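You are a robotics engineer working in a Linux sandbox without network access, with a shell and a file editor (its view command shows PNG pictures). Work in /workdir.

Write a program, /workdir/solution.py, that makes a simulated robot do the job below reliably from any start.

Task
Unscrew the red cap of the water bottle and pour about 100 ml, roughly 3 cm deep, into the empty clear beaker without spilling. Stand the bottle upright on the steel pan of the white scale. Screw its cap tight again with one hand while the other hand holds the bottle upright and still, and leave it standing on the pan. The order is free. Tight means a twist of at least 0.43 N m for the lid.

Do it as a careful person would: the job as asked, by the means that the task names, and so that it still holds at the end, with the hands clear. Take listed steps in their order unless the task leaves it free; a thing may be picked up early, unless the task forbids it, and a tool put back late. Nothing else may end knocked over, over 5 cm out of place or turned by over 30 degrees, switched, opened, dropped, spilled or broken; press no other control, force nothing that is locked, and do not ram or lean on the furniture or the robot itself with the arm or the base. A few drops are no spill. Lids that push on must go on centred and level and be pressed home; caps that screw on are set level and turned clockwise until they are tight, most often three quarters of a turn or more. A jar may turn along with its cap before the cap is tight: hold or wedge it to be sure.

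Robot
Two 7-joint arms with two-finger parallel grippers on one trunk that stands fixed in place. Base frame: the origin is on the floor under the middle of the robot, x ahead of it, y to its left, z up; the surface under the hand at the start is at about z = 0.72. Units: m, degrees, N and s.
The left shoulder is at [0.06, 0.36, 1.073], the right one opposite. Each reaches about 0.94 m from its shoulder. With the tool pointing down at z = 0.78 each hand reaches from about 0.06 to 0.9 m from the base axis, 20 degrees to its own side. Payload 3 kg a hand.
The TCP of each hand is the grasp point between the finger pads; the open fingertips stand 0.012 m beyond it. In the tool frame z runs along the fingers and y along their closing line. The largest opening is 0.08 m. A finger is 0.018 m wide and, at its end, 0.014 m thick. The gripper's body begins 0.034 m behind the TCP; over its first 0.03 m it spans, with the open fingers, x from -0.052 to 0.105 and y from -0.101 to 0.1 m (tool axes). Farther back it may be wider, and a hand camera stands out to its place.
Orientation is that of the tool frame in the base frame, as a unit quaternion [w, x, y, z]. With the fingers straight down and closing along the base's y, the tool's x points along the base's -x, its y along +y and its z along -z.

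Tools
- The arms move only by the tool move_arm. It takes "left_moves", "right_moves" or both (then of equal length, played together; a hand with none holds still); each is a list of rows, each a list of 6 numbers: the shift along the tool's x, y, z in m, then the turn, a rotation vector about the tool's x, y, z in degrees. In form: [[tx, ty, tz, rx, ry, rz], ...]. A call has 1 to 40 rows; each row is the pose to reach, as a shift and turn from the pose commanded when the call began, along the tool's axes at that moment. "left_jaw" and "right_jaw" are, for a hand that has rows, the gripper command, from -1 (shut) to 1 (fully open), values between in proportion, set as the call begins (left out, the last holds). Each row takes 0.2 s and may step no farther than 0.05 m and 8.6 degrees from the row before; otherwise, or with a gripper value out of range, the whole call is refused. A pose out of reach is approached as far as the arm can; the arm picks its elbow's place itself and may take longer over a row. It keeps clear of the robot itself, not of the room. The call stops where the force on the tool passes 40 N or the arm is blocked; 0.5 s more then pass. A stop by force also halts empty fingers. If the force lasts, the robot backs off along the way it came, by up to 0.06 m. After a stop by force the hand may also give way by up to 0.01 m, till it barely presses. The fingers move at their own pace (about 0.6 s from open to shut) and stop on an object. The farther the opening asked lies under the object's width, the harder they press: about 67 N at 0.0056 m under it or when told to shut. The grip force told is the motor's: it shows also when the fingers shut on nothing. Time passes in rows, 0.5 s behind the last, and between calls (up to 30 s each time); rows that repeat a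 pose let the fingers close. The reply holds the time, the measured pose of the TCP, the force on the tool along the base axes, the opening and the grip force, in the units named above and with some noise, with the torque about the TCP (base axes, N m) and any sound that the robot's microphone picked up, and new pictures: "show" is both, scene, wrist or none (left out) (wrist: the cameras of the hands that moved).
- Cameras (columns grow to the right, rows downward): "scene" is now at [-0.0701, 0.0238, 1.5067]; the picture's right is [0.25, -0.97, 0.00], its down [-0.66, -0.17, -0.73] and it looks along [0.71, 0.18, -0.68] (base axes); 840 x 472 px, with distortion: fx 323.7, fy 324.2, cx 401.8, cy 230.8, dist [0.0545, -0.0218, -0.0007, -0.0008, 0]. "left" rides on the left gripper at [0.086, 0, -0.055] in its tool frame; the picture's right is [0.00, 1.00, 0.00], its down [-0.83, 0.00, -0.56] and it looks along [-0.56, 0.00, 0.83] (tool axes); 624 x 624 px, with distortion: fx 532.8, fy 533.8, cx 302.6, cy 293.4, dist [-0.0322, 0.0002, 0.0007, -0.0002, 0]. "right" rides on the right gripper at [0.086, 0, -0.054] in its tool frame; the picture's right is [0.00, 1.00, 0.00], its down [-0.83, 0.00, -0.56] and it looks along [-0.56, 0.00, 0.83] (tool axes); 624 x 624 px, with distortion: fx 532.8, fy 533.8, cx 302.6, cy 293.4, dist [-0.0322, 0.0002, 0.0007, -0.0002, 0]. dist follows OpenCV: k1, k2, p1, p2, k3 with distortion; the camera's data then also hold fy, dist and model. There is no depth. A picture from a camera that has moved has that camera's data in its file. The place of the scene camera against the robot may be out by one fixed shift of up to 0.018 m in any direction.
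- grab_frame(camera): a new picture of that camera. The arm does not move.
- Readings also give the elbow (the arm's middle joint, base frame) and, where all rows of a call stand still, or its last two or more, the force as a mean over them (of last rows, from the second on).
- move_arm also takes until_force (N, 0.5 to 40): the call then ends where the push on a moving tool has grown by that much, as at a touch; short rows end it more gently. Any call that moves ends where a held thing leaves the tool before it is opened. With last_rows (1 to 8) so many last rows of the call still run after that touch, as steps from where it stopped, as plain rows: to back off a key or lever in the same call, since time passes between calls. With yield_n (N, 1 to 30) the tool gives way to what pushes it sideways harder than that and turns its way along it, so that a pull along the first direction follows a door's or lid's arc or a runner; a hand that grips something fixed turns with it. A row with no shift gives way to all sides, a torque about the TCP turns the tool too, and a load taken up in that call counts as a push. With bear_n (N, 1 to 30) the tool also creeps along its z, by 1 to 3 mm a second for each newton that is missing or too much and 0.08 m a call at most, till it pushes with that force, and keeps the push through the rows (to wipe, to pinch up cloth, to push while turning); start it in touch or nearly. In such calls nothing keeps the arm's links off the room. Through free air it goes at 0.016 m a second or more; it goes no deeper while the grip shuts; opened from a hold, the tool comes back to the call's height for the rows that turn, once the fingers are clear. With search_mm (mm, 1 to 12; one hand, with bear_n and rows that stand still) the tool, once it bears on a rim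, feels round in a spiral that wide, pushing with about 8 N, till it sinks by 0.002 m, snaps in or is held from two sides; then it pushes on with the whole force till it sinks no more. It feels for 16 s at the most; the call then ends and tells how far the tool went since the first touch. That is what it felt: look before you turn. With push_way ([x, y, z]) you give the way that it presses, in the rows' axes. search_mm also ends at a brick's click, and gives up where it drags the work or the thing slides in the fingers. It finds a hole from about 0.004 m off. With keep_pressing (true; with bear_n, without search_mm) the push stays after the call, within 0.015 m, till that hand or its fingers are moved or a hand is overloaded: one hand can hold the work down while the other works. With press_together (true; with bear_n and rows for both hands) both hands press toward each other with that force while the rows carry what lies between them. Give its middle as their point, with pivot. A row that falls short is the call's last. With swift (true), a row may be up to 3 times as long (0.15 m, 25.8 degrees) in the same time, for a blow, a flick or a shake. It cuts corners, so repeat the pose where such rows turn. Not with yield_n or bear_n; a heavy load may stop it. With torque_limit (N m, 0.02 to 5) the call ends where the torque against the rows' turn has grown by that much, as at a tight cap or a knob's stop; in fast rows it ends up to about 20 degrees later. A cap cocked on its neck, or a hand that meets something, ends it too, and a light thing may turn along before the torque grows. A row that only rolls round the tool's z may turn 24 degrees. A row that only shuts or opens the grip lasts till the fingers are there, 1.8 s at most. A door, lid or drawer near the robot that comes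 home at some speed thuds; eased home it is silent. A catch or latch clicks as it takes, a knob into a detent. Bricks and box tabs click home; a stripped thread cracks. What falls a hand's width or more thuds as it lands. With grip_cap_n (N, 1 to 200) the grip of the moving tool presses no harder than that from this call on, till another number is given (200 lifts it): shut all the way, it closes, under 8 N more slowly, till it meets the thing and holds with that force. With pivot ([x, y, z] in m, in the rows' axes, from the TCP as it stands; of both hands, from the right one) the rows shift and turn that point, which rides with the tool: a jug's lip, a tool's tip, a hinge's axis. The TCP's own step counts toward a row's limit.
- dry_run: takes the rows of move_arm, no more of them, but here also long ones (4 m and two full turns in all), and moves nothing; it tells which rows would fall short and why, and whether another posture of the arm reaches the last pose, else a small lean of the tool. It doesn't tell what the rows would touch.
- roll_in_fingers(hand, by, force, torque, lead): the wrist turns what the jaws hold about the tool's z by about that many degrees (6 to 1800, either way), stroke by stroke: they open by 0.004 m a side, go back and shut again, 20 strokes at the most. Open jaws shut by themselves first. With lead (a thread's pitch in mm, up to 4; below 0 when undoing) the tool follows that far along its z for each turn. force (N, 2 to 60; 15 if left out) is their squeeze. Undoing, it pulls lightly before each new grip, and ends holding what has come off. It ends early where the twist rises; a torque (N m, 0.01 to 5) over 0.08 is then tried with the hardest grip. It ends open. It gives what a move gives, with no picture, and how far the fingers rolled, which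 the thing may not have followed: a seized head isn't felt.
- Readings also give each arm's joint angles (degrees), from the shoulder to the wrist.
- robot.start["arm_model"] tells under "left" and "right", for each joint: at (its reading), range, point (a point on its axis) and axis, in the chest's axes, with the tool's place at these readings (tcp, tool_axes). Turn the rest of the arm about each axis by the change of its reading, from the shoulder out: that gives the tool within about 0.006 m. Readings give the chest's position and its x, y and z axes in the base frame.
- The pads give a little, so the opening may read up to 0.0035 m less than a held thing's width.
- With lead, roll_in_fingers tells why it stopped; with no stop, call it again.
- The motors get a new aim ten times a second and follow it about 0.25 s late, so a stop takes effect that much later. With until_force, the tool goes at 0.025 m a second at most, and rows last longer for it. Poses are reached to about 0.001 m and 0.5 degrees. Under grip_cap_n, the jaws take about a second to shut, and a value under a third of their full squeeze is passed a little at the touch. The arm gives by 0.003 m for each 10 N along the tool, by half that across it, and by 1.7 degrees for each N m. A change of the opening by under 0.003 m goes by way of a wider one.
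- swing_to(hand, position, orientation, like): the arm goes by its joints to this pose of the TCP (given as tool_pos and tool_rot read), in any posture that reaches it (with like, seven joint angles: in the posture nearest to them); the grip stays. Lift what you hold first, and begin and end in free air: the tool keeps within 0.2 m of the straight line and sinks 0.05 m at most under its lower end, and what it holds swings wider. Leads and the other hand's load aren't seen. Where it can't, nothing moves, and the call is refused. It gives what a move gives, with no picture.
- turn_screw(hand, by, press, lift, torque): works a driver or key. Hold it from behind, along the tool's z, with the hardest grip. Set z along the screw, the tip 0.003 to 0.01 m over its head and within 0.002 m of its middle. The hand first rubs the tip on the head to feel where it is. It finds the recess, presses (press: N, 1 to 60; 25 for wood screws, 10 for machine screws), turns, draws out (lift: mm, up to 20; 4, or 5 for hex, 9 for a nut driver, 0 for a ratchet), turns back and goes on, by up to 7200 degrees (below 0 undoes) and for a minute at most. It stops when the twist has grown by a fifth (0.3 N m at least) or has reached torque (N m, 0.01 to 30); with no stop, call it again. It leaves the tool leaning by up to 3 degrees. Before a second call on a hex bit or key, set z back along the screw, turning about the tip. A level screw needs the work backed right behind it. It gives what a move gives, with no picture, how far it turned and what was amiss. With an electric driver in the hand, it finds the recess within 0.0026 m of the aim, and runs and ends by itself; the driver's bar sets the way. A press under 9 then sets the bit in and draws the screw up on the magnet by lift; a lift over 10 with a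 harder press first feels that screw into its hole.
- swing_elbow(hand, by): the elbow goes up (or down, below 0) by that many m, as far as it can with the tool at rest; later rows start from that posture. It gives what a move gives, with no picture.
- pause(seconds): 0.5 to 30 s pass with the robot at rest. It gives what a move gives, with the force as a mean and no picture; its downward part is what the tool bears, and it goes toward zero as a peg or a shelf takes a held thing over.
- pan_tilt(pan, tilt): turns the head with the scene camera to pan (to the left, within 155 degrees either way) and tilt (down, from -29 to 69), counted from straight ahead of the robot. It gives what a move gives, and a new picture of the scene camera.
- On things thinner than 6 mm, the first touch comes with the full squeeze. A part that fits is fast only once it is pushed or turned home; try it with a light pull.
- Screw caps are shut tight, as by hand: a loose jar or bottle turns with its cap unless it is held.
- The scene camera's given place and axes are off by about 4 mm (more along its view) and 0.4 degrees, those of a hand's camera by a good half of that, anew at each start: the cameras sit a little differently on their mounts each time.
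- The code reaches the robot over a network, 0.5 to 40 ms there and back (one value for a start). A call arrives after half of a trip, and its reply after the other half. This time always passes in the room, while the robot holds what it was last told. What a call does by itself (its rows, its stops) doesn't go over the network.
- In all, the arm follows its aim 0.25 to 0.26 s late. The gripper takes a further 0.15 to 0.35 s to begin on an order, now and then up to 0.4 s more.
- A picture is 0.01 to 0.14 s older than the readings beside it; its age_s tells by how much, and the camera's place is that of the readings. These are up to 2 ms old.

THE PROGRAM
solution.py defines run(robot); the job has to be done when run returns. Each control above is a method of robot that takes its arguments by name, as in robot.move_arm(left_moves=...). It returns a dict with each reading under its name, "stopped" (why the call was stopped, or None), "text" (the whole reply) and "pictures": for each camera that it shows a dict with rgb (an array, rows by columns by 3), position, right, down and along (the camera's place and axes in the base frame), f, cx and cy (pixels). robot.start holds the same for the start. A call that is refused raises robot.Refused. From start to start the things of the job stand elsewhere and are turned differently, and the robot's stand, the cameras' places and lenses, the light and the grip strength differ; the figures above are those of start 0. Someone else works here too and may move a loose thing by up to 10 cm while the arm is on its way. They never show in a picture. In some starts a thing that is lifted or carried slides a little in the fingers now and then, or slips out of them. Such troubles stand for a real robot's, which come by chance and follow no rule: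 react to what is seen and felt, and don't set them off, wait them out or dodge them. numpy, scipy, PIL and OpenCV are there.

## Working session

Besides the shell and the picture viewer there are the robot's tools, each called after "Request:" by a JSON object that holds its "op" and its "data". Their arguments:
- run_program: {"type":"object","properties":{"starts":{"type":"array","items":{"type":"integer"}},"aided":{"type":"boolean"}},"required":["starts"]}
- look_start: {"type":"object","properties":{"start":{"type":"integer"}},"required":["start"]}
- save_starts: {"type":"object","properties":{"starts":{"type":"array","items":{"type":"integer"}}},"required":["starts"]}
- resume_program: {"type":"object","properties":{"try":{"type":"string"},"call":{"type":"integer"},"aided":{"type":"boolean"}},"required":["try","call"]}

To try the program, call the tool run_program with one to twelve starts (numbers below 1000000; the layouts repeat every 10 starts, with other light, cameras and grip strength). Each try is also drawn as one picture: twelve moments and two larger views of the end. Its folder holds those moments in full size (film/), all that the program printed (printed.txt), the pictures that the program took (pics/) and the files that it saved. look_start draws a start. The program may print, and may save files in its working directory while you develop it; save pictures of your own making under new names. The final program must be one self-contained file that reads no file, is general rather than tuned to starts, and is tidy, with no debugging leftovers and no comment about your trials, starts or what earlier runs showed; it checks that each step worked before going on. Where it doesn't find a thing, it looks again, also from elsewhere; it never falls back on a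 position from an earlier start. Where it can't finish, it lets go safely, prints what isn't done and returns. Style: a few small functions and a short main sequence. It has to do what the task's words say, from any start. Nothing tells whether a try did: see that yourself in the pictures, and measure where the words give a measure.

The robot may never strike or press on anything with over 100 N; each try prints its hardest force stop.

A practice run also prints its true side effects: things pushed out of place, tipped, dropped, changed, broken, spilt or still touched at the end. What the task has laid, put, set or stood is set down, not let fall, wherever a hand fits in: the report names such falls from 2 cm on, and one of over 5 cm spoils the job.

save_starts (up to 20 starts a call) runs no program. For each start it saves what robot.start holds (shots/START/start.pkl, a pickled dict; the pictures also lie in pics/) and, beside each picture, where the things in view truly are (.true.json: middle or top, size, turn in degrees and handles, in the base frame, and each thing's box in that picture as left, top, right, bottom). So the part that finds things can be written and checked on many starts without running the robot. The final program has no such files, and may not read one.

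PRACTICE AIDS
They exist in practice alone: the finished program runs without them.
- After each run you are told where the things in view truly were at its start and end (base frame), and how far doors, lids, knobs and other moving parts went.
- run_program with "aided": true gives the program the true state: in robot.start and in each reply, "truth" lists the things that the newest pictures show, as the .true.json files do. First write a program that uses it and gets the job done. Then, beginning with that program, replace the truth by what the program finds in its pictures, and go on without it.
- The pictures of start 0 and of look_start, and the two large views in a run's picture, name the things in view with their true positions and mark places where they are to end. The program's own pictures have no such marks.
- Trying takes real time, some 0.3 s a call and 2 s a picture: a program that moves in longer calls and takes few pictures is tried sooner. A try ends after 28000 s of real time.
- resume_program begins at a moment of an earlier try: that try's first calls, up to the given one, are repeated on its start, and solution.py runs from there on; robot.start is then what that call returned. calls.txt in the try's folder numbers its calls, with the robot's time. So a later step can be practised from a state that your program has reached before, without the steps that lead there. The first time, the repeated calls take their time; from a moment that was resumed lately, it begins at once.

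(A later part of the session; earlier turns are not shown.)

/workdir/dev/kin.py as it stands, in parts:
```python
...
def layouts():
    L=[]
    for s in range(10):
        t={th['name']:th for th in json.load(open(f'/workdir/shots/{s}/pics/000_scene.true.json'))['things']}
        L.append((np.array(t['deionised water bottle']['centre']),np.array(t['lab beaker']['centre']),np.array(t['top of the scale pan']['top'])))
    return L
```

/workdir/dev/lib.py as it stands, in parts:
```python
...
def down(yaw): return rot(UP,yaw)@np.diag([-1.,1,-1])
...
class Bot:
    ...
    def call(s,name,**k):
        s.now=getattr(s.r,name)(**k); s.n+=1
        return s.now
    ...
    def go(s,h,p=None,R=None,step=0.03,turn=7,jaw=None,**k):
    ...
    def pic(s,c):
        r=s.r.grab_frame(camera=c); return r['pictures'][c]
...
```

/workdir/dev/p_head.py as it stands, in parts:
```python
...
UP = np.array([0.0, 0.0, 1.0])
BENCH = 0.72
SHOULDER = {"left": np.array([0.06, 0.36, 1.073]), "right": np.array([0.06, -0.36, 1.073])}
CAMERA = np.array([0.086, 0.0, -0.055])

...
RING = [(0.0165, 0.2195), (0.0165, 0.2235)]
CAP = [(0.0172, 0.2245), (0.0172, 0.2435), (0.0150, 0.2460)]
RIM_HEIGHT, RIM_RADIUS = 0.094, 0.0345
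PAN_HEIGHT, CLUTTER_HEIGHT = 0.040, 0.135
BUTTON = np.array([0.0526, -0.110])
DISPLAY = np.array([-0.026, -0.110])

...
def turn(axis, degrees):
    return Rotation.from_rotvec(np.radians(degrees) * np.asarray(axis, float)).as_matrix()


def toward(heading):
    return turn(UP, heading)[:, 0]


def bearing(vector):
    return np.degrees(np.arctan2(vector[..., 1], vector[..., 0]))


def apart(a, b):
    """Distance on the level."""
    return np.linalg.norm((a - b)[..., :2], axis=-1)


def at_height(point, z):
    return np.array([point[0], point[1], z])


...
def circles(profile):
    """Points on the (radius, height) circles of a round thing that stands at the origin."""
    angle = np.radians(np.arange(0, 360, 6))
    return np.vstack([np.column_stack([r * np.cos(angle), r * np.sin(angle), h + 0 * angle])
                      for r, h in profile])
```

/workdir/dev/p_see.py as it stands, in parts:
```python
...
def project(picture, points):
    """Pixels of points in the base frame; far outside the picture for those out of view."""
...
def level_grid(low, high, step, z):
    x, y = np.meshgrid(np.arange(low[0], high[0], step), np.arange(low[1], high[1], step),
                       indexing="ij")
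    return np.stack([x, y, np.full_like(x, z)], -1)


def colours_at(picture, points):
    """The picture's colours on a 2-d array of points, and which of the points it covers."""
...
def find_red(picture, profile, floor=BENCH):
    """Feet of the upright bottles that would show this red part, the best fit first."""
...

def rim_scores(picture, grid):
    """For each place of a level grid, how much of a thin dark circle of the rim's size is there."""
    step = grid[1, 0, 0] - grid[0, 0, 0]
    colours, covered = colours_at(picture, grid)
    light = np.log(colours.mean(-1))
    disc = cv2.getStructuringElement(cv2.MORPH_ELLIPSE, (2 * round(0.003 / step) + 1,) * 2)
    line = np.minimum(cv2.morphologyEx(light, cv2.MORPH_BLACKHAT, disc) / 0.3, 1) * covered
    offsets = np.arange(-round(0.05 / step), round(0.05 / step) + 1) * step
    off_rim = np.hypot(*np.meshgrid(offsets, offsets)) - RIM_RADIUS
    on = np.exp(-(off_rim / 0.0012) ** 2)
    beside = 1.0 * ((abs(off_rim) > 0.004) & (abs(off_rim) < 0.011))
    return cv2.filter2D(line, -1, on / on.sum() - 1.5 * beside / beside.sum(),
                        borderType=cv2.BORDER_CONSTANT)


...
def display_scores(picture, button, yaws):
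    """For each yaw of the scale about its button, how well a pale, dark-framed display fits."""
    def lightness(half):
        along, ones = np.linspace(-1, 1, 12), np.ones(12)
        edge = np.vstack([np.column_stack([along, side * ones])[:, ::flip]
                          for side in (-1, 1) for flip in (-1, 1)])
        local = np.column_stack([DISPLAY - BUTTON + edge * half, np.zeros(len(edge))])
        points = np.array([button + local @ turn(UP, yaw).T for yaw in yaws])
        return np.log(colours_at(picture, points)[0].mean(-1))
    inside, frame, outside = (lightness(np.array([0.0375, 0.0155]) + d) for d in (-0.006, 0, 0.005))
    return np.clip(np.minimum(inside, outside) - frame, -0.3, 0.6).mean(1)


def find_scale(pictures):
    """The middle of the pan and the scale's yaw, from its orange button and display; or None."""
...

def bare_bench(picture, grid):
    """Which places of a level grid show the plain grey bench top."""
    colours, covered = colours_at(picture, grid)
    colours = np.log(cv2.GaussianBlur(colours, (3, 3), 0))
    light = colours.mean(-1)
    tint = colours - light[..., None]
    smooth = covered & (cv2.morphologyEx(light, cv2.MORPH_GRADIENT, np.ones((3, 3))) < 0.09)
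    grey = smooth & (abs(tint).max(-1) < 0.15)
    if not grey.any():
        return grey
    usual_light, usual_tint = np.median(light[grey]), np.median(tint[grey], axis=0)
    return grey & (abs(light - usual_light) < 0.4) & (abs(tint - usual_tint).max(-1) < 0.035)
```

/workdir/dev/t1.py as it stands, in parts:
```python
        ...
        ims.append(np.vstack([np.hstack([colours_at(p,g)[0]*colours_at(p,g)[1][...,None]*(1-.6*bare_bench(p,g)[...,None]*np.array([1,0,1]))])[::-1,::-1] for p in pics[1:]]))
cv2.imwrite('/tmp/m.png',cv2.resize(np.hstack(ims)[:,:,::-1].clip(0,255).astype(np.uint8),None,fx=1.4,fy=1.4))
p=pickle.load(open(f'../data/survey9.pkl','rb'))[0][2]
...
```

View /workdir/start0/pics/000_scene.png

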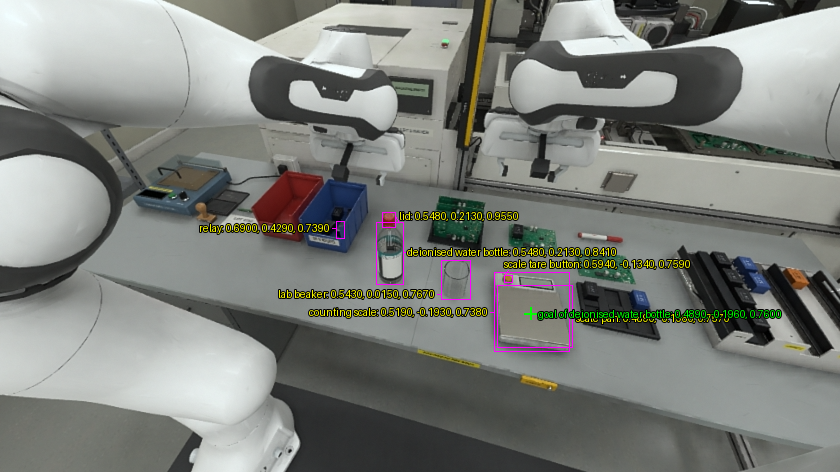

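```bash
cd /workdir; python3 -c "
import json
for s in range(10):
    t=json.load(open(f'shots/{s}/pics/000_scene.true.json'))['things']
    print(s)
    for th in t:
        print('   ',th['name'],[round(v,3) for v in th.get('centre',th.get('top'))],[round(v,3) for v in th.get('size',[])],th.get('turn',th.get('yaw')))
" | head -60; ls runs runs/*12* | head -50
```

```text
0
    deionised water bottle [0.548, 0.213, 0.841] [0.076, 0.076, 0.243] 55.0
    lab beaker [0.543, 0.015, 0.767] [0.075, 0.071, 0.095] 140.0
    top of the scale pan [0.489, -0.196, 0.76] [0.164, 0.154] 95.0
    lid [0.548, 0.213, 0.955] [0.035, 0.035, 0.022] 55.0
    scale tare button [0.594, -0.134, 0.759] [] None
    scale pan [0.489, -0.196, 0.757] [] None
    counting scale [0.519, -0.193, 0.738] [0.17, 0.22, 0.037] 95.0
    relay [0.69, 0.429, 0.739] [0.032, 0.05, 0.03] -92.0
1
    deionised water bottle [0.452, 0.107, 0.841] [0.076, 0.076, 0.243] 133.0
    lab beaker [0.628, 0.016, 0.767] [0.075, 0.071, 0.095] -100.0
    top of the scale pan [0.54, -0.258, 0.76] [0.164, 0.154] -175.0
    lid [0.452, 0.107, 0.955] [0.035, 0.035, 0.022] 133.0
    scale pan [0.54, -0.258, 0.757] [] None
    scale tare button [0.478, -0.153, 0.759] [] None
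    counting scale [0.537, -0.228, 0.738] [0.17, 0.22, 0.037] -175.0
2
    deionised water bottle [0.572, 0.374, 0.841] [0.076, 0.076, 0.243] -101.0
    lab beaker [0.788, 0.154, 0.767] [0.075, 0.071, 0.095] -15.0
    top of the scale pan [0.693, -0.005, 0.76] [0.164, 0.154] -79.0
    lid [0.572, 0.374, 0.955] [0.035, 0.035, 0.022] -101.0
    scale tare button [0.595, -0.077, 0.759] [] None
    scale pan [0.693, -0.005, 0.757] [] None
    counting scale [0.664, -0.011, 0.738] [0.17, 0.22, 0.037] -79.0
3
    deionised water bottle [0.519, 0.338, 0.841] [0.076, 0.076, 0.243] 43.0
    lab beaker [0.555, 0.148, 0.767] [0.075, 0.071, 0.095] 173.0
    top of the scale pan [0.701, -0.061, 0.76] [0.164, 0.154] 111.0
    lid [0.519, 0.338, 0.955] [0.035, 0.035, 0.022] 43.0
    scale pan [0.701, -0.061, 0.757] [] None
4
    deionised water bottle [0.484, 0.151, 0.841] [0.076, 0.076, 0.243] -57.0
    lab beaker [0.447, -0.051, 0.767] [0.075, 0.071, 0.095] 105.0
    top of the scale pan [0.602, -0.196, 0.76] [0.164, 0.154] 86.0
    lid [0.484, 0.151, 0.955] [0.035, 0.035, 0.022] -57.0
    scale pan [0.602, -0.196, 0.757] [] None
    counting scale [0.632, -0.198, 0.738] [0.17, 0.22, 0.037] 86.0
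    scale tare button [0.715, -0.152, 0.759] [] None
    relay [0.64, 0.429, 0.739] [0.032, 0.05, 0.03] -92.0
    stock bin [0.665, 0.455, 0.782] [0.15, 0.235, 0.125] -90.0
    relay [0.72, 0.427, 0.739] [0.032, 0.05, 0.03] -76.0
    relay [0.635, 0.483, 0.739] [0.032, 0.05, 0.03] -100.0
5
    deionised water bottle [0.484, -0.032, 0.841] [0.076, 0.076, 0.243] -39.0
    lab beaker [0.664, 0.086, 0.767] [0.075, 0.071, 0.095] -103.0
    top of the scale pan [0.601, -0.223, 0.76] [0.164, 0.154] 4.0
    lid [0.484, -0.032, 0.955] [0.035, 0.035, 0.022] -39.0
    scale pan [0.601, -0.223, 0.757] [] None
    scale tare button [0.661, -0.329, 0.759] [] None
    counting scale [0.603, -0.253, 0.738] [0.17, 0.22, 0.037] 4.0
    relay [0.711, -0.458, 0.738] [0.032, 0.05, 0.03] -90.0
6
    deionised water bottle [0.393, 0.248, 0.841] [0.076, 0.076, 0.243] 61.0
    lab beaker [0.585, -0.036, 0.767] [0.075, 0.071, 0.095] -169.0
    top of the scale pan [0.547, -0.27, 0.76] [0.164, 0.154] -90.0
    lid [0.393, 0.248, 0.955] [0.035, 0.035, 0.022] 61.0
    circuit board [0.671, -0.06, 0.784] [0.158, 0.118, 0.02] -90.0
    circuit board [0.711, -0.06, 0.784] [0.158, 0.118, 0.02] -90.0
    circuit board [0.751, -0.06, 0.784] [0.158, 0.118, 0.02] -90.0
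runs:
002_start0
003_start0
004_start0
005_start0
006_start0
007_start0
008_start0
009_start0
010_start0
011_start0
012_start0
012_start1
012_start10
012_start11
012_start2
012_start3
012_start4
012_start5
012_start6
012_start7
012_start8
012_start9

runs/012_start0:
calls.txt
film
film.png
pics
printed.txt
solution.py
survey.pkl

runs/012_start1:
calls.txt
film
film.png
pics
printed.txt
solution.py
survey.pkl

runs/012_start10:
calls.txt
film
film.png
pics
printed.txt
solution.py
survey.pkl
```

```bash
cd /workdir/dev; cat > /tmp/v.py <<'E'
exec(open('/workdir/dev/p_head.py').read()+open('/workdir/dev/p_see.py').read())
import pickle
ims=[]
for s in range(10):
    pics,_=pickle.load(open(f'/workdir/data/survey{s}.pkl','rb'))
    g=level_grid((.15,-.55),(1.1,.75),.0032,BENCH)
    a,ca=colours_at(pics[1],g); b,cb=colours_at(pics[2],g); c,cc=colours_at(pics[0],g)
    im=np.where((ca&((g[...,1]>0.05)|~cb))[...,None],a,np.where(cb[...,None],b,c*0.6*cc[...,None]))
    im=np.ascontiguousarray(im[::-1,::-1].clip(0,255).astype(np.uint8))
    cv2.putText(im,str(s),(5,25),0,1,(255,255,0),2)
    ims.append(im)
ims+= [ims[0]*0]*2
cv2.imwrite('/tmp/m.png',np.vstack([np.hstack(ims[i:i+4]) for i in (0,4,8)])[:,:,::-1])
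E
python3 /tmp/v.py
```

```text
(no output)
```

View /tmp/m.png

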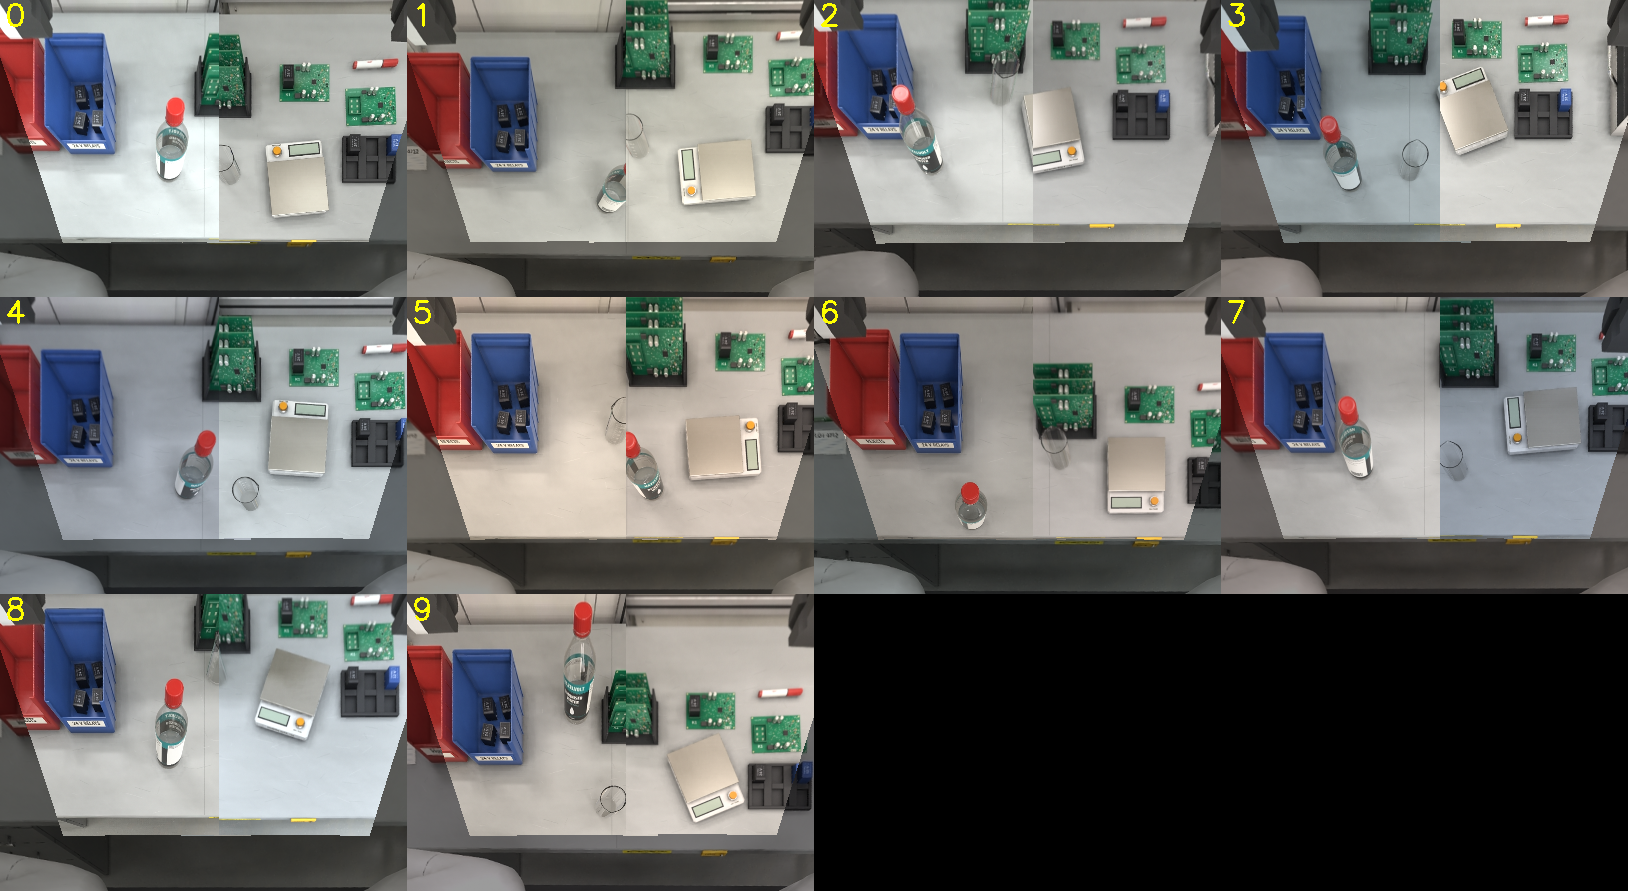

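```bash
cd /workdir/dev; cat > e6.py <<'E'
def run(robot):
    b=Bot(robot); pics=[]
    b.go('left',[0.31,0.26,1.24],down(0),step=0.04)
    b.go('right',[0.31,-0.16,1.24],down(0),step=0.04)
    pics+=[b.pic('left'),b.pic('right')]
    b.go('left',[0.66,0.42,1.2],down(-90),step=0.04); print(b.now['left_joint angles'],b.now['left_tool_pos'])
    pics+=[b.pic('left')]
    b.go('right',[0.66,-0.28,1.2],down(90),step=0.04); print(b.now['right_joint angles'],b.now['right_tool_pos'])
    pics+=[b.pic('right')]
    pics+=[b.call('pan_tilt',pan=3,tilt=48)['pictures']['scene']]
    r=b.call('pause',seconds=0.5)
    pickle.dump((pics,r['truth']),open('survey.pkl','wb'))
E
cat lib.py e6.py > ../solution.py
```

```text
(no output)
```

Request:
{"op": "run_program", "data": {"starts": [10,11,12,13,14,15,16,17,18,19], "aided": true}}

```text
start 10: the program ran to its end; ended at 14 s after 10 calls; force stops 0; side effects: none; picture: runs/013_start10/film.png
truly, at the start (base frame, m): deionised water bottle middle [0.548, 0.213, 0.841], turned 55.0 degrees; lab beaker middle [0.543, 0.015, 0.767], turned 140.0 degrees; top of the scale pan top [0.489, -0.196, 0.76], turned 95.0 degrees; lid middle [0.548, 0.213, 0.955], turned 55.0 degrees; scale tare button middle [0.594, -0.134, 0.759], slid to -0.0 (shut 0.0, open 0.004); scale pan middle [0.489, -0.196, 0.757], slid to 0.0002 (shut 0.0, open 0.004); circuit board middle [0.747, 0.04, 0.784], turned -90.0 degrees; counting scale middle [0.519, -0.193, 0.738], turned 95.0 degrees; circuit board middle [0.787, 0.04, 0.784], turned -90.0 degrees; circuit board middle [0.827, 0.04, 0.784], turned -90.0 degrees
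truly, at the end (base frame, m): deionised water bottle middle [0.548, 0.213, 0.841], turned 55.0 degrees; lab beaker middle [0.543, 0.015, 0.767], turned 140.0 degrees; top of the scale pan top [0.489, -0.196, 0.76], turned 95.0 degrees; lid middle [0.548, 0.213, 0.955], turned 55.0 degrees; stock bin middle [0.715, 0.455, 0.782], turned -90.0 degrees
truly, parts that move: scale tare button slides from 0 (shut) to 4 (open) mm: -0 at the start, -0 to -0 on the way, -0 at the end; scale pan slides from 0 (shut) to 4 (open) mm: 0.2 at the start, 0.2 to 0.2 on the way, 0.2 at the end
[12.0, 8.6, -19.5, 89.1, 3.0, 82.9, -97.5] [0.6626, 0.4203, 1.2004]
[22.4, 8.5, -16.3, 89.2, 2.4, 82.6, -83.9] [0.6611, -0.2803, 1.1996]

start 11: the program ran to its end; ended at 14 s after 10 calls; force stops 0; side effects: none; picture: runs/013_start11/film.png
truly, at the start (base frame, m): deionised water bottle middle [0.452, 0.107, 0.841], turned 133.0 degrees; lab beaker middle [0.628, 0.016, 0.767], turned -100.0 degrees; top of the scale pan top [0.54, -0.258, 0.76], turned -175.0 degrees; lid middle [0.452, 0.107, 0.955], turned 133.0 degrees; stock bin middle [0.665, 0.405, 0.782], turned -90.0 degrees; scale tare button middle [0.478, -0.153, 0.759], slid to -0.0 (shut 0.0, open 0.004); relay middle [0.64, 0.379, 0.739], turned -92.0 degrees; scale pan middle [0.54, -0.258, 0.757], slid to 0.0002 (shut 0.0, open 0.004); relay middle [0.72, 0.377, 0.739], turned -76.0 degrees; relay middle [0.635, 0.433, 0.739], turned -100.0 degrees; counting scale middle [0.537, -0.228, 0.738], turned -175.0 degrees; relay middle [0.715, 0.431, 0.739], turned -84.0 degrees
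truly, at the end (base frame, m): deionised water bottle middle [0.452, 0.107, 0.841], turned 133.0 degrees; lab beaker middle [0.628, 0.016, 0.767], turned -100.0 degrees; top of the scale pan top [0.54, -0.258, 0.76], turned -175.0 degrees; loader magazine door middle [1.012, 0.583, 1.023], turned to 0.0 degrees (shut 0.0, open 90.0); stock bin middle [0.665, 0.405, 0.782], turned -90.0 degrees; lid middle [0.452, 0.107, 0.955], turned 133.0 degrees
truly, parts that move: scale tare button slides from 0 (shut) to 4 (open) mm: -0 at the start, -0 to -0 on the way, -0 at the end; scale pan slides from 0 (shut) to 4 (open) mm: 0.2 at the start, 0.2 to 0.2 on the way, 0.2 at the end; loader magazine door turns from 0 (shut) to 90 (open) degrees: 0 at the start, 0 to 0 on the way, 0 at the end
[16.9, 8.5, -24.8, 89.4, 3.6, 83.1, -98.3] [0.6601, 0.4205, 1.2018]
[19.0, 7.9, -12.6, 89.7, 1.7, 82.5, -83.7] [0.6596, -0.282, 1.2003]

start 12: the program ran to its end; ended at 15 s after 10 calls; force stops 0; side effects: none; picture: runs/013_start12/film.png
truly, at the start (base frame, m): deionised water bottle middle [0.572, 0.374, 0.841], turned -101.0 degrees; lab beaker middle [0.788, 0.154, 0.767], turned -15.0 degrees; top of the scale pan top [0.693, -0.005, 0.76], turned -79.0 degrees; lid middle [0.572, 0.374, 0.955], turned -101.0 degrees; scale tare button middle [0.595, -0.077, 0.759], slid to -0.0 (shut 0.0, open 0.004); scale pan middle [0.693, -0.005, 0.757], slid to 0.0002 (shut 0.0, open 0.004); counting scale middle [0.664, -0.011, 0.738], turned -79.0 degrees
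truly, at the end (base frame, m): deionised water bottle middle [0.572, 0.374, 0.841], turned -101.0 degrees; lab beaker middle [0.788, 0.154, 0.767], turned -15.0 degrees; top of the scale pan top [0.693, -0.005, 0.76], turned -79.0 degrees; lid middle [0.572, 0.374, 0.955], turned -101.0 degrees
truly, parts that move: scale tare button slides from 0 (shut) to 4 (open) mm: -0 at the start, -0 to -0 on the way, -0 at the end; scale pan slides from 0 (shut) to 4 (open) mm: 0.2 at the start, 0.2 to 0.2 on the way, 0.2 at the end
[-2.1, 7.7, -4.0, 89.8, 0.5, 82.7, -96.0] [0.6599, 0.4208, 1.1997]
[31.9, 9.3, -27.0, 88.9, 4.4, 83.0, -85.2] [0.6615, -0.2801, 1.1996]

start 13: the program ran to its end; ended at 14 s after 10 calls; force stops 0; side effects: none; picture: runs/013_start13/film.png
truly, at the start (base frame, m): deionised water bottle middle [0.519, 0.338, 0.841], turned 43.0 degrees; lab beaker middle [0.555, 0.148, 0.767], turned 173.0 degrees; top of the scale pan top [0.701, -0.061, 0.76], turned 111.0 degrees; lid middle [0.519, 0.338, 0.955], turned 43.0 degrees; scale pan middle [0.701, -0.061, 0.757], slid to 0.0002 (shut 0.0, open 0.004)
truly, at the end (base frame, m): deionised water bottle middle [0.519, 0.338, 0.841], turned 43.0 degrees; lab beaker middle [0.555, 0.148, 0.767], turned 173.0 degrees; top of the scale pan top [0.701, -0.061, 0.76], turned 111.0 degrees; lid middle [0.519, 0.338, 0.955], turned 43.0 degrees
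truly, parts that move: scale pan slides from 0 (shut) to 4 (open) mm: 0.2 at the start, 0.2 to 0.2 on the way, 0.2 at the end
[10.3, 7.9, -17.5, 90.2, 2.4, 82.4, -97.3] [0.6597, 0.4196, 1.198]
[27.0, 8.0, -21.1, 89.6, 3.0, 82.8, -84.1] [0.6578, -0.2794, 1.2032]

start 14: the program ran to its end; ended at 15 s after 10 calls; force stops 0; side effects: none; picture: runs/013_start14/film.png
truly, at the start (base frame, m): deionised water bottle middle [0.484, 0.151, 0.841], turned -57.0 degrees; lab beaker middle [0.447, -0.051, 0.767], turned 105.0 degrees; top of the scale pan top [0.602, -0.196, 0.76], turned 86.0 degrees; lid middle [0.484, 0.151, 0.955], turned -57.0 degrees; stock bin middle [0.665, 0.455, 0.782], turned -90.0 degrees; relay middle [0.64, 0.429, 0.739], turned -92.0 degrees; relay middle [0.72, 0.427, 0.739], turned -76.0 degrees; relay middle [0.635, 0.483, 0.739], turned -100.0 degrees; relay middle [0.715, 0.481, 0.739], turned -84.0 degrees; scale pan middle [0.602, -0.196, 0.757], slid to 0.0002 (shut 0.0, open 0.004)
truly, at the end (base frame, m): deionised water bottle middle [0.484, 0.151, 0.841], turned -57.0 degrees; lab beaker middle [0.447, -0.051, 0.767], turned 105.0 degrees; top of the scale pan top [0.602, -0.196, 0.76], turned 86.0 degrees; lid middle [0.484, 0.151, 0.955], turned -57.0 degrees; stock bin middle [0.665, 0.455, 0.782], turned -90.0 degrees; loader magazine door middle [1.012, 0.633, 1.023], turned to 0.0 degrees (shut 0.0, open 90.0)
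truly, parts that move: scale pan slides from 0 (shut) to 4 (open) mm: 0.2 at the start, 0.2 to 0.2 on the way, 0.2 at the end; loader magazine door turns from 0 (shut) to 90 (open) degrees: 0 at the start, 0 to 0 on the way, 0 at the end
[16.2, 8.4, -23.9, 89.9, 3.7, 82.6, -97.8] [0.6606, 0.4184, 1.198]
[20.1, 8.0, -13.6, 89.4, 2.0, 82.7, -83.6] [0.6591, -0.2791, 1.2024]

start 15: the program ran to its end; ended at 14 s after 10 calls; force stops 0; side effects: none; picture: runs/013_start15/film.png
truly, at the start (base frame, m): deionised water bottle middle [0.484, -0.032, 0.841], turned -39.0 degrees; lab beaker middle [0.664, 0.086, 0.767], turned -103.0 degrees; top of the scale pan top [0.601, -0.223, 0.76], turned 4.0 degrees; lid middle [0.484, -0.032, 0.955], turned -39.0 degrees; scale pan middle [0.601, -0.223, 0.757], slid to 0.0002 (shut 0.0, open 0.004); counting scale middle [0.603, -0.253, 0.738], turned 4.0 degrees; scale tare button middle [0.661, -0.329, 0.759], slid to -0.0 (shut 0.0, open 0.004); relay middle [0.69, 0.379, 0.739], turned -92.0 degrees
truly, at the end (base frame, m): deionised water bottle middle [0.484, -0.032, 0.841], turned -39.0 degrees; lab beaker middle [0.664, 0.086, 0.767], turned -103.0 degrees; top of the scale pan top [0.601, -0.223, 0.76], turned 4.0 degrees; lid middle [0.484, -0.032, 0.955], turned -39.0 degrees; stock bin middle [0.715, 0.405, 0.782], turned -90.0 degrees; scale tare button middle [0.661, -0.329, 0.759], slid to -0.0 (shut 0.0, open 0.004)
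truly, parts that move: scale pan slides from 0 (shut) to 4 (open) mm: 0.2 at the start, 0.2 to 0.2 on the way, 0.2 at the end; scale tare button slides from 0 (shut) to 4 (open) mm: -0 at the start, -0 to -0 on the way, -0 at the end
[19.0, 7.9, -26.8, 90.8, 3.8, 82.0, -98.0] [0.6586, 0.4184, 1.1985]
[12.7, 8.4, -5.4, 88.7, 0.8, 83.0, -82.7] [0.6608, -0.2778, 1.201]

start 16: the program ran to its end; ended at 14 s after 10 calls; force stops 0; side effects: none; picture: runs/013_start16/film.png
truly, at the start (base frame, m): deionised water bottle middle [0.393, 0.248, 0.841], turned 61.0 degrees; lab beaker middle [0.585, -0.036, 0.767], turned -169.0 degrees; top of the scale pan top [0.547, -0.27, 0.76], turned -90.0 degrees; lid middle [0.393, 0.248, 0.955], turned 61.0 degrees; circuit board middle [0.671, -0.06, 0.784], turned -90.0 degrees; circuit board middle [0.711, -0.06, 0.784], turned -90.0 degrees
truly, at the end (base frame, m): deionised water bottle middle [0.393, 0.248, 0.841], turned 61.0 degrees; lab beaker middle [0.585, -0.036, 0.767], turned -169.0 degrees; top of the scale pan top [0.547, -0.27, 0.76], turned -90.0 degrees; lid middle [0.393, 0.248, 0.955], turned 61.0 degrees; stock bin middle [0.715, 0.355, 0.782], turned -90.0 degrees
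[15.1, 8.4, -22.7, 89.9, 3.4, 82.3, -97.7] [0.6615, 0.4193, 1.1979]
[22.6, 8.4, -16.3, 88.7, 2.6, 83.2, -83.9] [0.6602, -0.278, 1.2033]

start 17: the program ran to its end; ended at 14 s after 10 calls; force stops 0; side effects: none; picture: runs/013_start17/film.png
truly, at the start (base frame, m): deionised water bottle middle [0.549, 0.3, 0.841], turned 138.0 degrees; lab beaker middle [0.544, -0.001, 0.767], turned -172.0 degrees; top of the scale pan top [0.686, -0.294, 0.76], turned -175.0 degrees; lid middle [0.549, 0.3, 0.955], turned 138.0 degrees; scale tare button middle [0.624, -0.189, 0.759], slid to -0.0 (shut 0.0, open 0.004)
truly, at the end (base frame, m): deionised water bottle middle [0.549, 0.3, 0.841], turned 138.0 degrees; lab beaker middle [0.544, -0.001, 0.767], turned -172.0 degrees; top of the scale pan top [0.686, -0.294, 0.76], turned -175.0 degrees; lid middle [0.549, 0.3, 0.955], turned 138.0 degrees; scale pan middle [0.686, -0.294, 0.757], slid to 0.0002 (shut 0.0, open 0.004); stock bin middle [0.715, 0.455, 0.782], turned -90.0 degrees
truly, parts that move: scale tare button slides from 0 (shut) to 4 (open) mm: -0 at the start, -0 to -0 on the way, -0 at the end; scale pan slides from 0 (shut) to 4 (open) mm: 0.2 at the start, 0.2 to 0.2 on the way, 0.2 at the end
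[9.9, 7.9, -17.0, 89.8, 2.2, 82.7, -97.1] [0.6597, 0.4202, 1.2009]
[32.8, 9.1, -27.8, 89.4, 4.4, 82.5, -85.3] [0.661, -0.2803, 1.1986]

start 18: the program ran to its end; ended at 14 s after 10 calls; force stops 0; side effects: none; picture: runs/013_start18/film.png
truly, at the start (base frame, m): deionised water bottle middle [0.572, 0.213, 0.841], turned 66.0 degrees; lab beaker middle [0.84, 0.059, 0.767], turned -148.0 degrees; top of the scale pan top [0.784, -0.191, 0.76], turned -108.0 degrees; lid middle [0.572, 0.213, 0.955], turned 66.0 degrees; scale tare button middle [0.664, -0.205, 0.759], slid to -0.0 (shut 0.0, open 0.004)
truly, at the end (base frame, m): deionised water bottle middle [0.572, 0.213, 0.841], turned 66.0 degrees; lab beaker middle [0.84, 0.059, 0.767], turned -148.0 degrees; top of the scale pan top [0.784, -0.191, 0.76], turned -108.0 degrees; lid middle [0.572, 0.213, 0.955], turned 66.0 degrees; scale tare button middle [0.664, -0.205, 0.759], slid to -0.0 (shut 0.0, open 0.004)
truly, parts that move: scale tare button slides from 0 (shut) to 4 (open) mm: -0 at the start, -0 to -0 on the way, -0 at the end
[13.3, 7.9, -20.7, 89.8, 2.8, 82.9, -97.8] [0.6588, 0.4197, 1.2017]
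[25.6, 8.6, -19.9, 89.3, 3.0, 82.8, -84.4] [0.6601, -0.2814, 1.1991]

start 19: the program ran to its end; ended at 14 s after 10 calls; force stops 0; side effects: none; picture: runs/013_start19/film.png
truly, at the start (base frame, m): deionised water bottle middle [0.715, 0.212, 0.841], turned -115.0 degrees; lab beaker middle [0.413, 0.118, 0.767], turned -10.0 degrees; top of the scale pan top [0.527, -0.192, 0.76], turned -68.0 degrees; lid middle [0.715, 0.212, 0.955], turned -115.0 degrees; scale pan middle [0.527, -0.192, 0.757], slid to 0.0002 (shut 0.0, open 0.004); counting scale middle [0.499, -0.203, 0.738], turned -68.0 degrees; circuit board middle [0.643, 0.04, 0.784], turned -90.0 degrees; scale tare button middle [0.445, -0.282, 0.759], slid to -0.0 (shut 0.0, open 0.004); circuit board middle [0.683, 0.04, 0.784], turned -90.0 degrees; circuit board middle [0.723, 0.04, 0.784], turned -90.0 degrees; relay middle [0.73, -0.168, 0.737], turned -90.0 degrees; stock bin middle [0.665, 0.455, 0.782], turned -90.0 degrees; relay middle [0.64, 0.429, 0.739], turned -92.0 degrees; relay middle [0.635, 0.483, 0.739], turned -100.0 degrees; circuit board middle [0.728, -0.22, 0.73], turned -90.0 degrees; board rack middle [0.688, 0.04, 0.745], turned -90.0 degrees
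truly, at the end (base frame, m): deionised water bottle middle [0.715, 0.212, 0.841], turned -115.0 degrees; lab beaker middle [0.413, 0.118, 0.767], turned -10.0 degrees; top of the scale pan top [0.527, -0.192, 0.76], turned -68.0 degrees; lid middle [0.715, 0.212, 0.955], turned -115.0 degrees; stock bin middle [0.665, 0.455, 0.782], turned -90.0 degrees; loader magazine door middle [1.012, 0.633, 1.023], turned to 0.0 degrees (shut 0.0, open 90.0)
truly, parts that move: scale pan slides from 0 (shut) to 4 (open) mm: 0.2 at the start, 0.2 to 0.2 on the way, 0.2 at the end; scale tare button slides from 0 (shut) to 4 (open) mm: -0 at the start, -0 to -0 on the way, -0 at the end; loader magazine door turns from 0 (shut) to 90 (open) degrees: 0 at the start, 0 to 0 on the way, 0 at the end
[12.5, 8.1, -19.8, 89.8, 2.5, 82.7, -97.6] [0.6599, 0.4202, 1.2002]
[24.8, 8.6, -18.9, 89.1, 2.7, 83.0, -84.2] [0.66, -0.2807, 1.2003]
```

```bash
cd /workdir/dev; for s in 10 11 12 13 14 15 16 17 18 19; do cp ../runs/013_start$s/survey.pkl ../data/four$((s-10)).pkl; done
python3 - <<'E'
import re
h=open('p_head.py').read()
h=h.replace("BUTTON = np.array([0.0526, -0.110])\nDISPLAY = np.array([-0.026, -0.110])","BUTTON, DISPLAY = np.array([0.0526, -0.111]), np.array([-0.031, -0.115])")
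open('p_head.py','w').write(h)
s=open('p_see.py').read()
s=s.replace("np.array([0.0375, 0.0155])","np.array([0.0445, 0.0165])")
open('p_see.py','w').write(s)
E
cat > t1.py <<'E'
exec(open('p_head.py').read()+open('p_see.py').read())
import pickle,json,time,sys
np.set_printoptions(precision=1,suppress=True)
from kin import layouts
L=layouts(); ims=[]
for s in range(10):
    pics,_=pickle.load(open(f'../data/four{s}.pkl','rb')); B,K,P=L[s%10]
    t=time.time(); o=[]
    for p in pics: o.append([((f-B)[:2]*1000) for f in find_red(p,RING+CAP)])
    g=level_grid((.25,-.5),(1,.6),.0015,BENCH+RIM_HEIGHT); rs=[]; n=apart(g,K)<0.025; tot=0
    for p in pics[:4]:
        sc=rim_scores(p,g); rs.append((round(float(sc[n].max()),2),round(float(sc[~n].max()),2)))
        tot=tot+ndimage.maximum_filter(sc,9).clip(0)**2
    tot=np.sqrt(tot)
    sc=[find_scale([p]) for p in pics]
    print(s,*[' '.join(map(str,x))+'|' for x in o],rs,tot[n].max().round(2),tot[~n].max().round(2),'\n   ',*[None if x is None else ((x[0]-P)[:2]*1000,int(x[1])) for x in sc],round(time.time()-t,1))
E
python3 t1.py
```

```text
0 [3.  4.6]| | [ 3.7 -2.6]| [4.7 3.3]| [-1.8  1.1]| [(0.73, 0.28), (0.74, 0.25), (0.51, 0.3), (0.69, 0.2)] 1.35 0.31 
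    None None None (array([2.7, 3.4]), 94) None 1.5
1 [-4.8  2.4]| | | | [-18.6   4.8]| [(0.76, 0.21), (0.71, 0.34), (0.59, 0.17), (0.74, 0.34)] 1.4 0.35 
    None None None None None 1.1
2 [-3.2  0.6]| | [4.1 0.9]| | [-18.6  -2. ]| [(0.1, 0.16), (0.09, 0.15), (0.73, 0.18), (0.58, 0.25)] 0.93 0.26 
    (array([-4.5, 10.3]), 282) (array([0.2, 3.7]), 282) None None None 0.9
3 [-3.  -1.6]| | [-1.8  1.8]| | | [(0.75, 0.39), (0.72, 0.14), (0.77, 0.18), (0.73, 0.14)] 1.49 0.41 
    None None None (array([-7.6, -3.1]), 108) None 0.9
4 [-0.5 -0.7]| | | [-3.2 -0.5]| [ -1.1 -11.5]| [(0.33, 0.28), (0.79, 0.16), (0.58, 0.33), (0.73, 0.16)] 1.27 0.33 
    None (array([-6.9,  8.4]), 82) None (array([-3.1, -2.2]), 85) None 1.0
5 | [ 1.1 -2.2]| [-2.9 10.7]| [1. 3.]| [-22.9  11.8]| [(0.81, 0.32), (0.55, 0.15), (0.75, 0.2), (0.68, 0.25)] 1.4 0.32 
    None None None None None 0.9
6 [0.3 0.4]| | | [ 7.1 -9.4]| [-13.4  -1.4]| [(0.42, 0.15), (0.43, 0.19), (0.49, 0.2), (0.77, 0.17)] 1.09 0.2 
    None (array([-1.7,  2.1]), 271) None None (array([-13.5,  13.2]), 271) 1.3
7 [-1.8  1.7]| | [ 2. -1.]| | | [(0.74, 0.25), (0.73, 0.17), (0.74, 0.19), (0.79, 0.14)] 1.5 0.25 
    None None None None None 1.0
8 [ 0.6 -3.1]| | [-2.5 -1.9]| [-2.4  5.2]| [-20.2  -8. ]| [(0.04, 0.31), (0.05, 0.27), (0.56, 0.2), (0.63, 0.18)] 0.84 0.31 
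    None None None None None 0.9
9 [-0.3 -2.3]| | [-2.7 -0.5]| [3.5 3.4]| [-14.6  11.3]| [(0.73, 0.19), (0.59, 0.22), (0.7, 0.25), (0.69, 0.14)] 1.36 0.25 
    None (array([-2. , -0.8]), 293) None None (array([-9. , 15.8]), 293) 0.9
```

```bash
cd /workdir/dev; cat > t2.py <<'E'
exec(open('p_head.py').read()+open('p_see.py').read())
import pickle,json,time,sys
np.set_printoptions(precision=1,suppress=True)
from kin import layouts
L=layouts(); ims=[]
Y=[95,-175,-79,111,86,4,-90,-175,-108,-68]
for s in range(10):
    pics,_=pickle.load(open(f'../data/four{s}.pkl','rb')); B,K,P=L[s%10]
    gg=level_grid((-.11,-.17),(.11,-.05),.0007,0)@turn(UP,Y[s]).T+P-0.002*UP
    row=[]
    for p in (pics[1],pics[3]):
        im=colours_at(p,gg)[0].transpose(1,0,2)[::-1]
        row.append(im)
        b=turn(UP,Y[s])@[*BUTTON,0]+P
        u,v=project(p,b).astype(int)
        if 0<u<624 and 0<v<624: print(s,p['rgb'][v,u],cv2.cvtColor(p['rgb'],cv2.COLOR_RGB2HSV)[v,u],display_scores(p,b-0.002*UP,np.arange(-10,10)+Y[s]).max())
    ims.append(np.hstack(row))
cv2.imwrite('/tmp/m.png',np.hstack([np.vstack(ims[:5]),np.vstack(ims[5:])])[:,:,::-1].clip(0,255).astype(np.uint8))
E
python3 t2.py
```

```text
0 [247 167  47] [ 18 206 247] 0.23342735
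0 [238 164  58] [ 18 193 238] 0.5085537
1 [225 162  48] [ 19 201 225] 0.23637538
1 [214 162  75] [ 19 166 214] 0.1549839
2 [255 182  62] [ 19 193 255] 0.47275853
2 [248 175  69] [ 18 184 248] 0.10588547
3 [236 168  70] [ 18 179 236] -0.0629648
3 [251 175  54] [ 18 200 251] -0.04414846
4 [232 151  38] [ 17 213 232] 0.20947202
4 [231 150  37] [ 17 214 231] 0.06415453
5 [235 163  51] [ 18 200 235] 0.27096835
6 [255 192  90] [ 19 165 255] 0.3731812
7 [236 154  42] [ 17 210 236] 0.15283908
7 [209 134  37] [ 17 210 209] 0.05315383
8 [229 154  45] [ 18 205 229] 0.49083284
8 [210 139  36] [ 18 211 210] 0.19893886
9 [254 185  77] [ 18 178 254] 0.34219897
9 [254 201  96] [ 20 159 254] 0.0020797327
```

View /tmp/m.png

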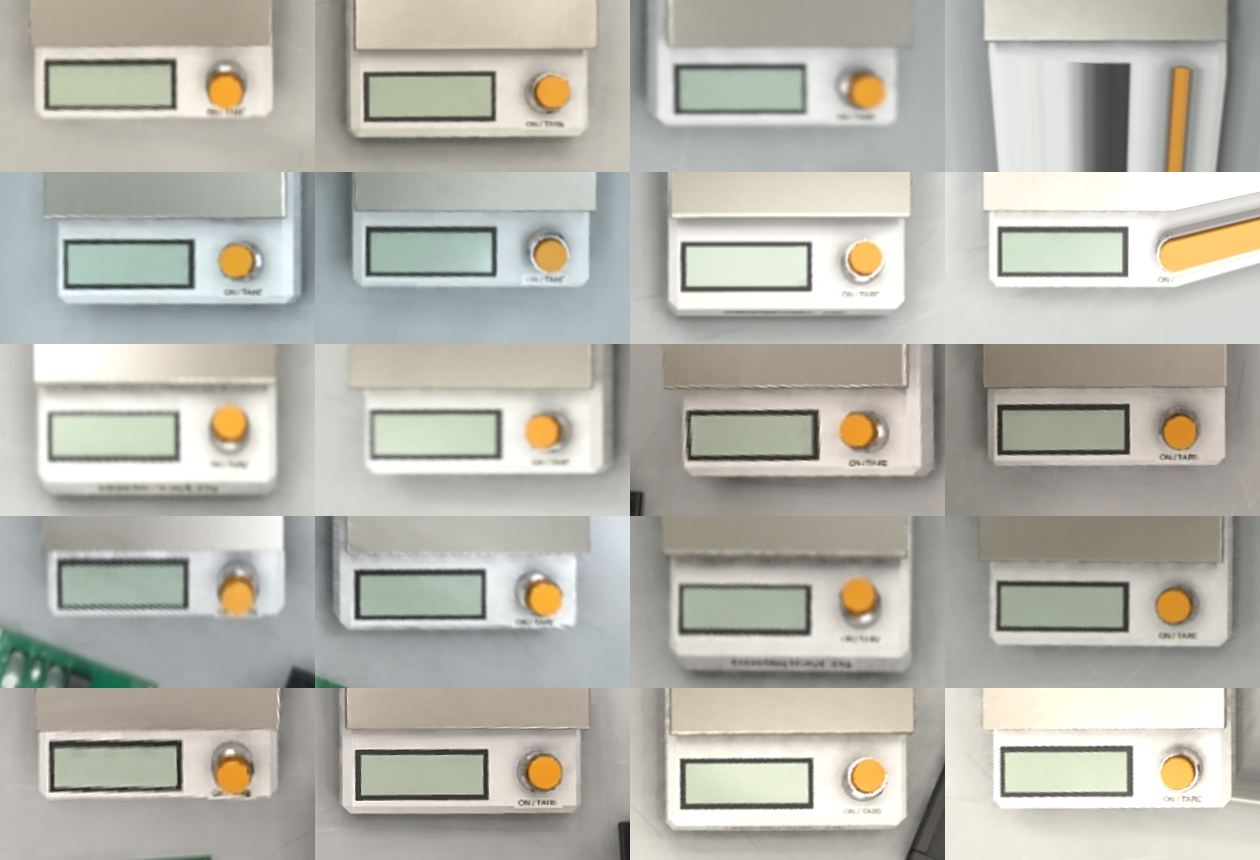

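```bash
cd /workdir/dev; python3 - <<'E'
s=open('p_see.py').read()
a=s.index('def rim_scores'); b=s.index('def bare_bench')
new='''def dark_lines(picture, grid):
    """How much darker than their surroundings thin lines are on a level grid, from 0 to 1."""
    colours, covered = colours_at(picture, grid)
    size = 2 * round(0.003 / (grid[1, 0, 0] - grid[0, 0, 0])) + 1
    disc = cv2.getStructuringElement(cv2.MORPH_ELLIPSE, (size, size))
    depth = cv2.morphologyEx(np.log(colours.mean(-1)), cv2.MORPH_BLACKHAT, disc)
    return np.minimum(depth / 0.3, 1) * covered


def find_beaker(pictures, low=AREA[0], high=AREA[1], step=0.0015):
    """The beaker's foot, from the thin dark circle of its rim; or None."""
    grid = level_grid(low, high, step, BENCH + RIM_HEIGHT)
    offsets = np.arange(-round(0.05 / step), round(0.05 / step) + 1) * step
    off_rim = abs(np.hypot(*np.meshgrid(offsets, offsets)) - RIM_RADIUS)
    on, beside = np.exp(-(off_rim / 0.0012) ** 2), 1.0 * ((off_rim > 0.004) & (off_rim < 0.011))
    circle = on / on.sum() - 1.5 * beside / beside.sum()
    scores = [cv2.filter2D(dark_lines(p, grid), -1, circle, borderType=0) for p in pictures]
    total = np.linalg.norm([ndimage.maximum_filter(s, 9).clip(0) for s in scores], axis=0)
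    if total.max() < 0.3 + 0.05 * len(pictures):
        return None
    best = ndimage.gaussian_filter(total, 2).argmax()
    return at_height(grid.reshape(-1, 3)[best], BENCH)


def find_scale(pictures):
    """The middle of the pan and the scale's yaw, from its display and orange button; or None."""
    grid = level_grid(*AREA, 0.001, BENCH + PAN_HEIGHT - 0.003)
    for picture in pictures:
        lines = (dark_lines(picture, grid) > 0.6).astype(np.uint8)
        for outline in cv2.findContours(lines.T, cv2.RETR_LIST, cv2.CHAIN_APPROX_SIMPLE)[0]:
            corners = cv2.boxPoints(cv2.minAreaRect(outline)) / 1000
            short, long = sorted(np.diff(corners[:3], axis=0), key=np.linalg.norm)
            if abs(np.linalg.norm(long) - 0.09) > 0.009 or abs(np.linalg.norm(short) - 0.033) > 0.008:
                continue
            display = grid[0, 0] + [*corners.mean(0), 0]
            for yaw in bearing(long), bearing(-long):
                button = display + 0.082 * toward(yaw) + circles([(0.005, 0.006)])
                red, green, blue = np.median(colours_at(picture, button[None])[0][0], axis=0)
                if red > 1.1 * green > 1.5 * blue:
                    return at_height(display - turn(UP, yaw) @ DISPLAY, BENCH + PAN_HEIGHT), yaw
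    return None


'''
s=s[:a]+new+s[b:]
open('p_see.py','w').write(s)
h=open('p_head.py').read()
h=h.replace("BUTTON, DISPLAY = np.array([0.0526, -0.111]), np.array([-0.031, -0.115])","DISPLAY = np.array([-0.031, -0.112, 0.0])")
h=h.replace("BENCH = 0.72\n","BENCH = 0.72\nAREA = np.array([[0.15, -0.6], [1.05, 0.7]])\n")
open('p_head.py','w').write(h)
E
cat > t1.py <<'E'
exec(open('p_head.py').read()+open('p_see.py').read())
import pickle,json,time,sys
np.set_printoptions(precision=1,suppress=True)
from kin import layouts
L=layouts(); ims=[]
for name,n in (('four',10),('survey',12)):
  for s in range(n):
    pics,_=pickle.load(open(f'../data/{name}{s}.pkl','rb')); B,K,P=L[s%10]
    if name=='survey': pics=pics[1:]+pics[:1]
    t=time.time()
    k=find_beaker(pics[:-1])
    sc=[find_scale([p]) for p in pics]
    print(s,None if k is None else (k-K)[:2]*1000,*[None if x is None else f'{(x[0]-P)[:2]*1000}{int(x[1])}' for x in sc],round(time.time()-t,1))
E
python3 t1.py
```

```text
0 [ 3. -0.] None [-1.3 -3. ]95 [6.7 4.3]95 [5.1 1.4]95 None 3.2
1 [-4. -1.] None [-10.3   1.7]-175 [ 0.6 16. ]-174 [-1.4 -5.5]-174 None 1.6
2 [2.5 2. ] [-5.6  3.8]-79 [-1.4  0.4]-78 [4.3 7.2]-79 [-0.6 -3.8]-78 [-17.    5.6]-78 2.2
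3 [-6. -1.] [-8.4  2.8]110 [-14.    0.8]111 [-3.6  9. ]110 [-3.9 -6.8]111 None 3.3
4 [-3.   1.5] None [-5.9  0.6]86 [-3.3  8.2]85 [-1.6 -4.4]86 None 1.7
5 [-2.5 -0.5] None [-0.4 -1.3]3 [-2.  23.9]3 None [-26.   20.9]3 2.3
6 [ 0.  -4.5] None [-3.5 -2.5]-90 [ 2.5 -2.5]-90 [ 5.5 -2.5]-90 [-16.  11.]-90 2.2
7 [-1.  -0.5] None [-4.3  1.2]-174 [2.8 8. ]-174 [-2.9 -1.7]-174 None 1.9
8 [-3. -2.] None [-2.5 -0.1]-108 [-2.6  1. ]-108 [-2.7 -2.1]-108 None 1.3
9 [ 1. -1.] None [-3.1 -3.8]-67 [-0.8  6.9]-66 [ 4.3 -2.8]-67 [-10.5  15.3]-67 1.3
0 [-1.5 -1.5] None [-4.8 -1.1]95 [-14.3  11.7]94 1.4
1 [-4.  -2.5] None [-8.2 -5.1]-174 [-17.8   2.3]-175 0.9
2 None [-1.4 -1.8]-79 [-5.5 -4.7]-79 None 1.7
3 [-3.   0.5] [-9.  3.]110 [-6.9  2. ]111 None 0.9
4 [ 0. -0.] None [-3.4 -1.2]86 None 0.8
5 [-2.5 -3.5] None [-4.6 -2.6]4 [-18.6   7.5]4 0.7
6 [-6. -3.] None [-4.6 -1.3]-89 [-20.5   3. ]-90 1.1
7 [-4. -2.] None [-9.  -4.5]-175 [-17.3  16.4]-174 0.7
8 None None [-7.9 -0.3]-108 None 0.7
9 [ 1.  -2.5] None [-3.3 -0.8]-67 [ -9.6 -15.3]-67 1.1
10 [ 1.5 -0. ] None [-0.9 -3. ]95 None 0.8
11 [-5.5  0.5] None [-8.2  2.2]-174 [-26.2  11.9]-175 1.1
```

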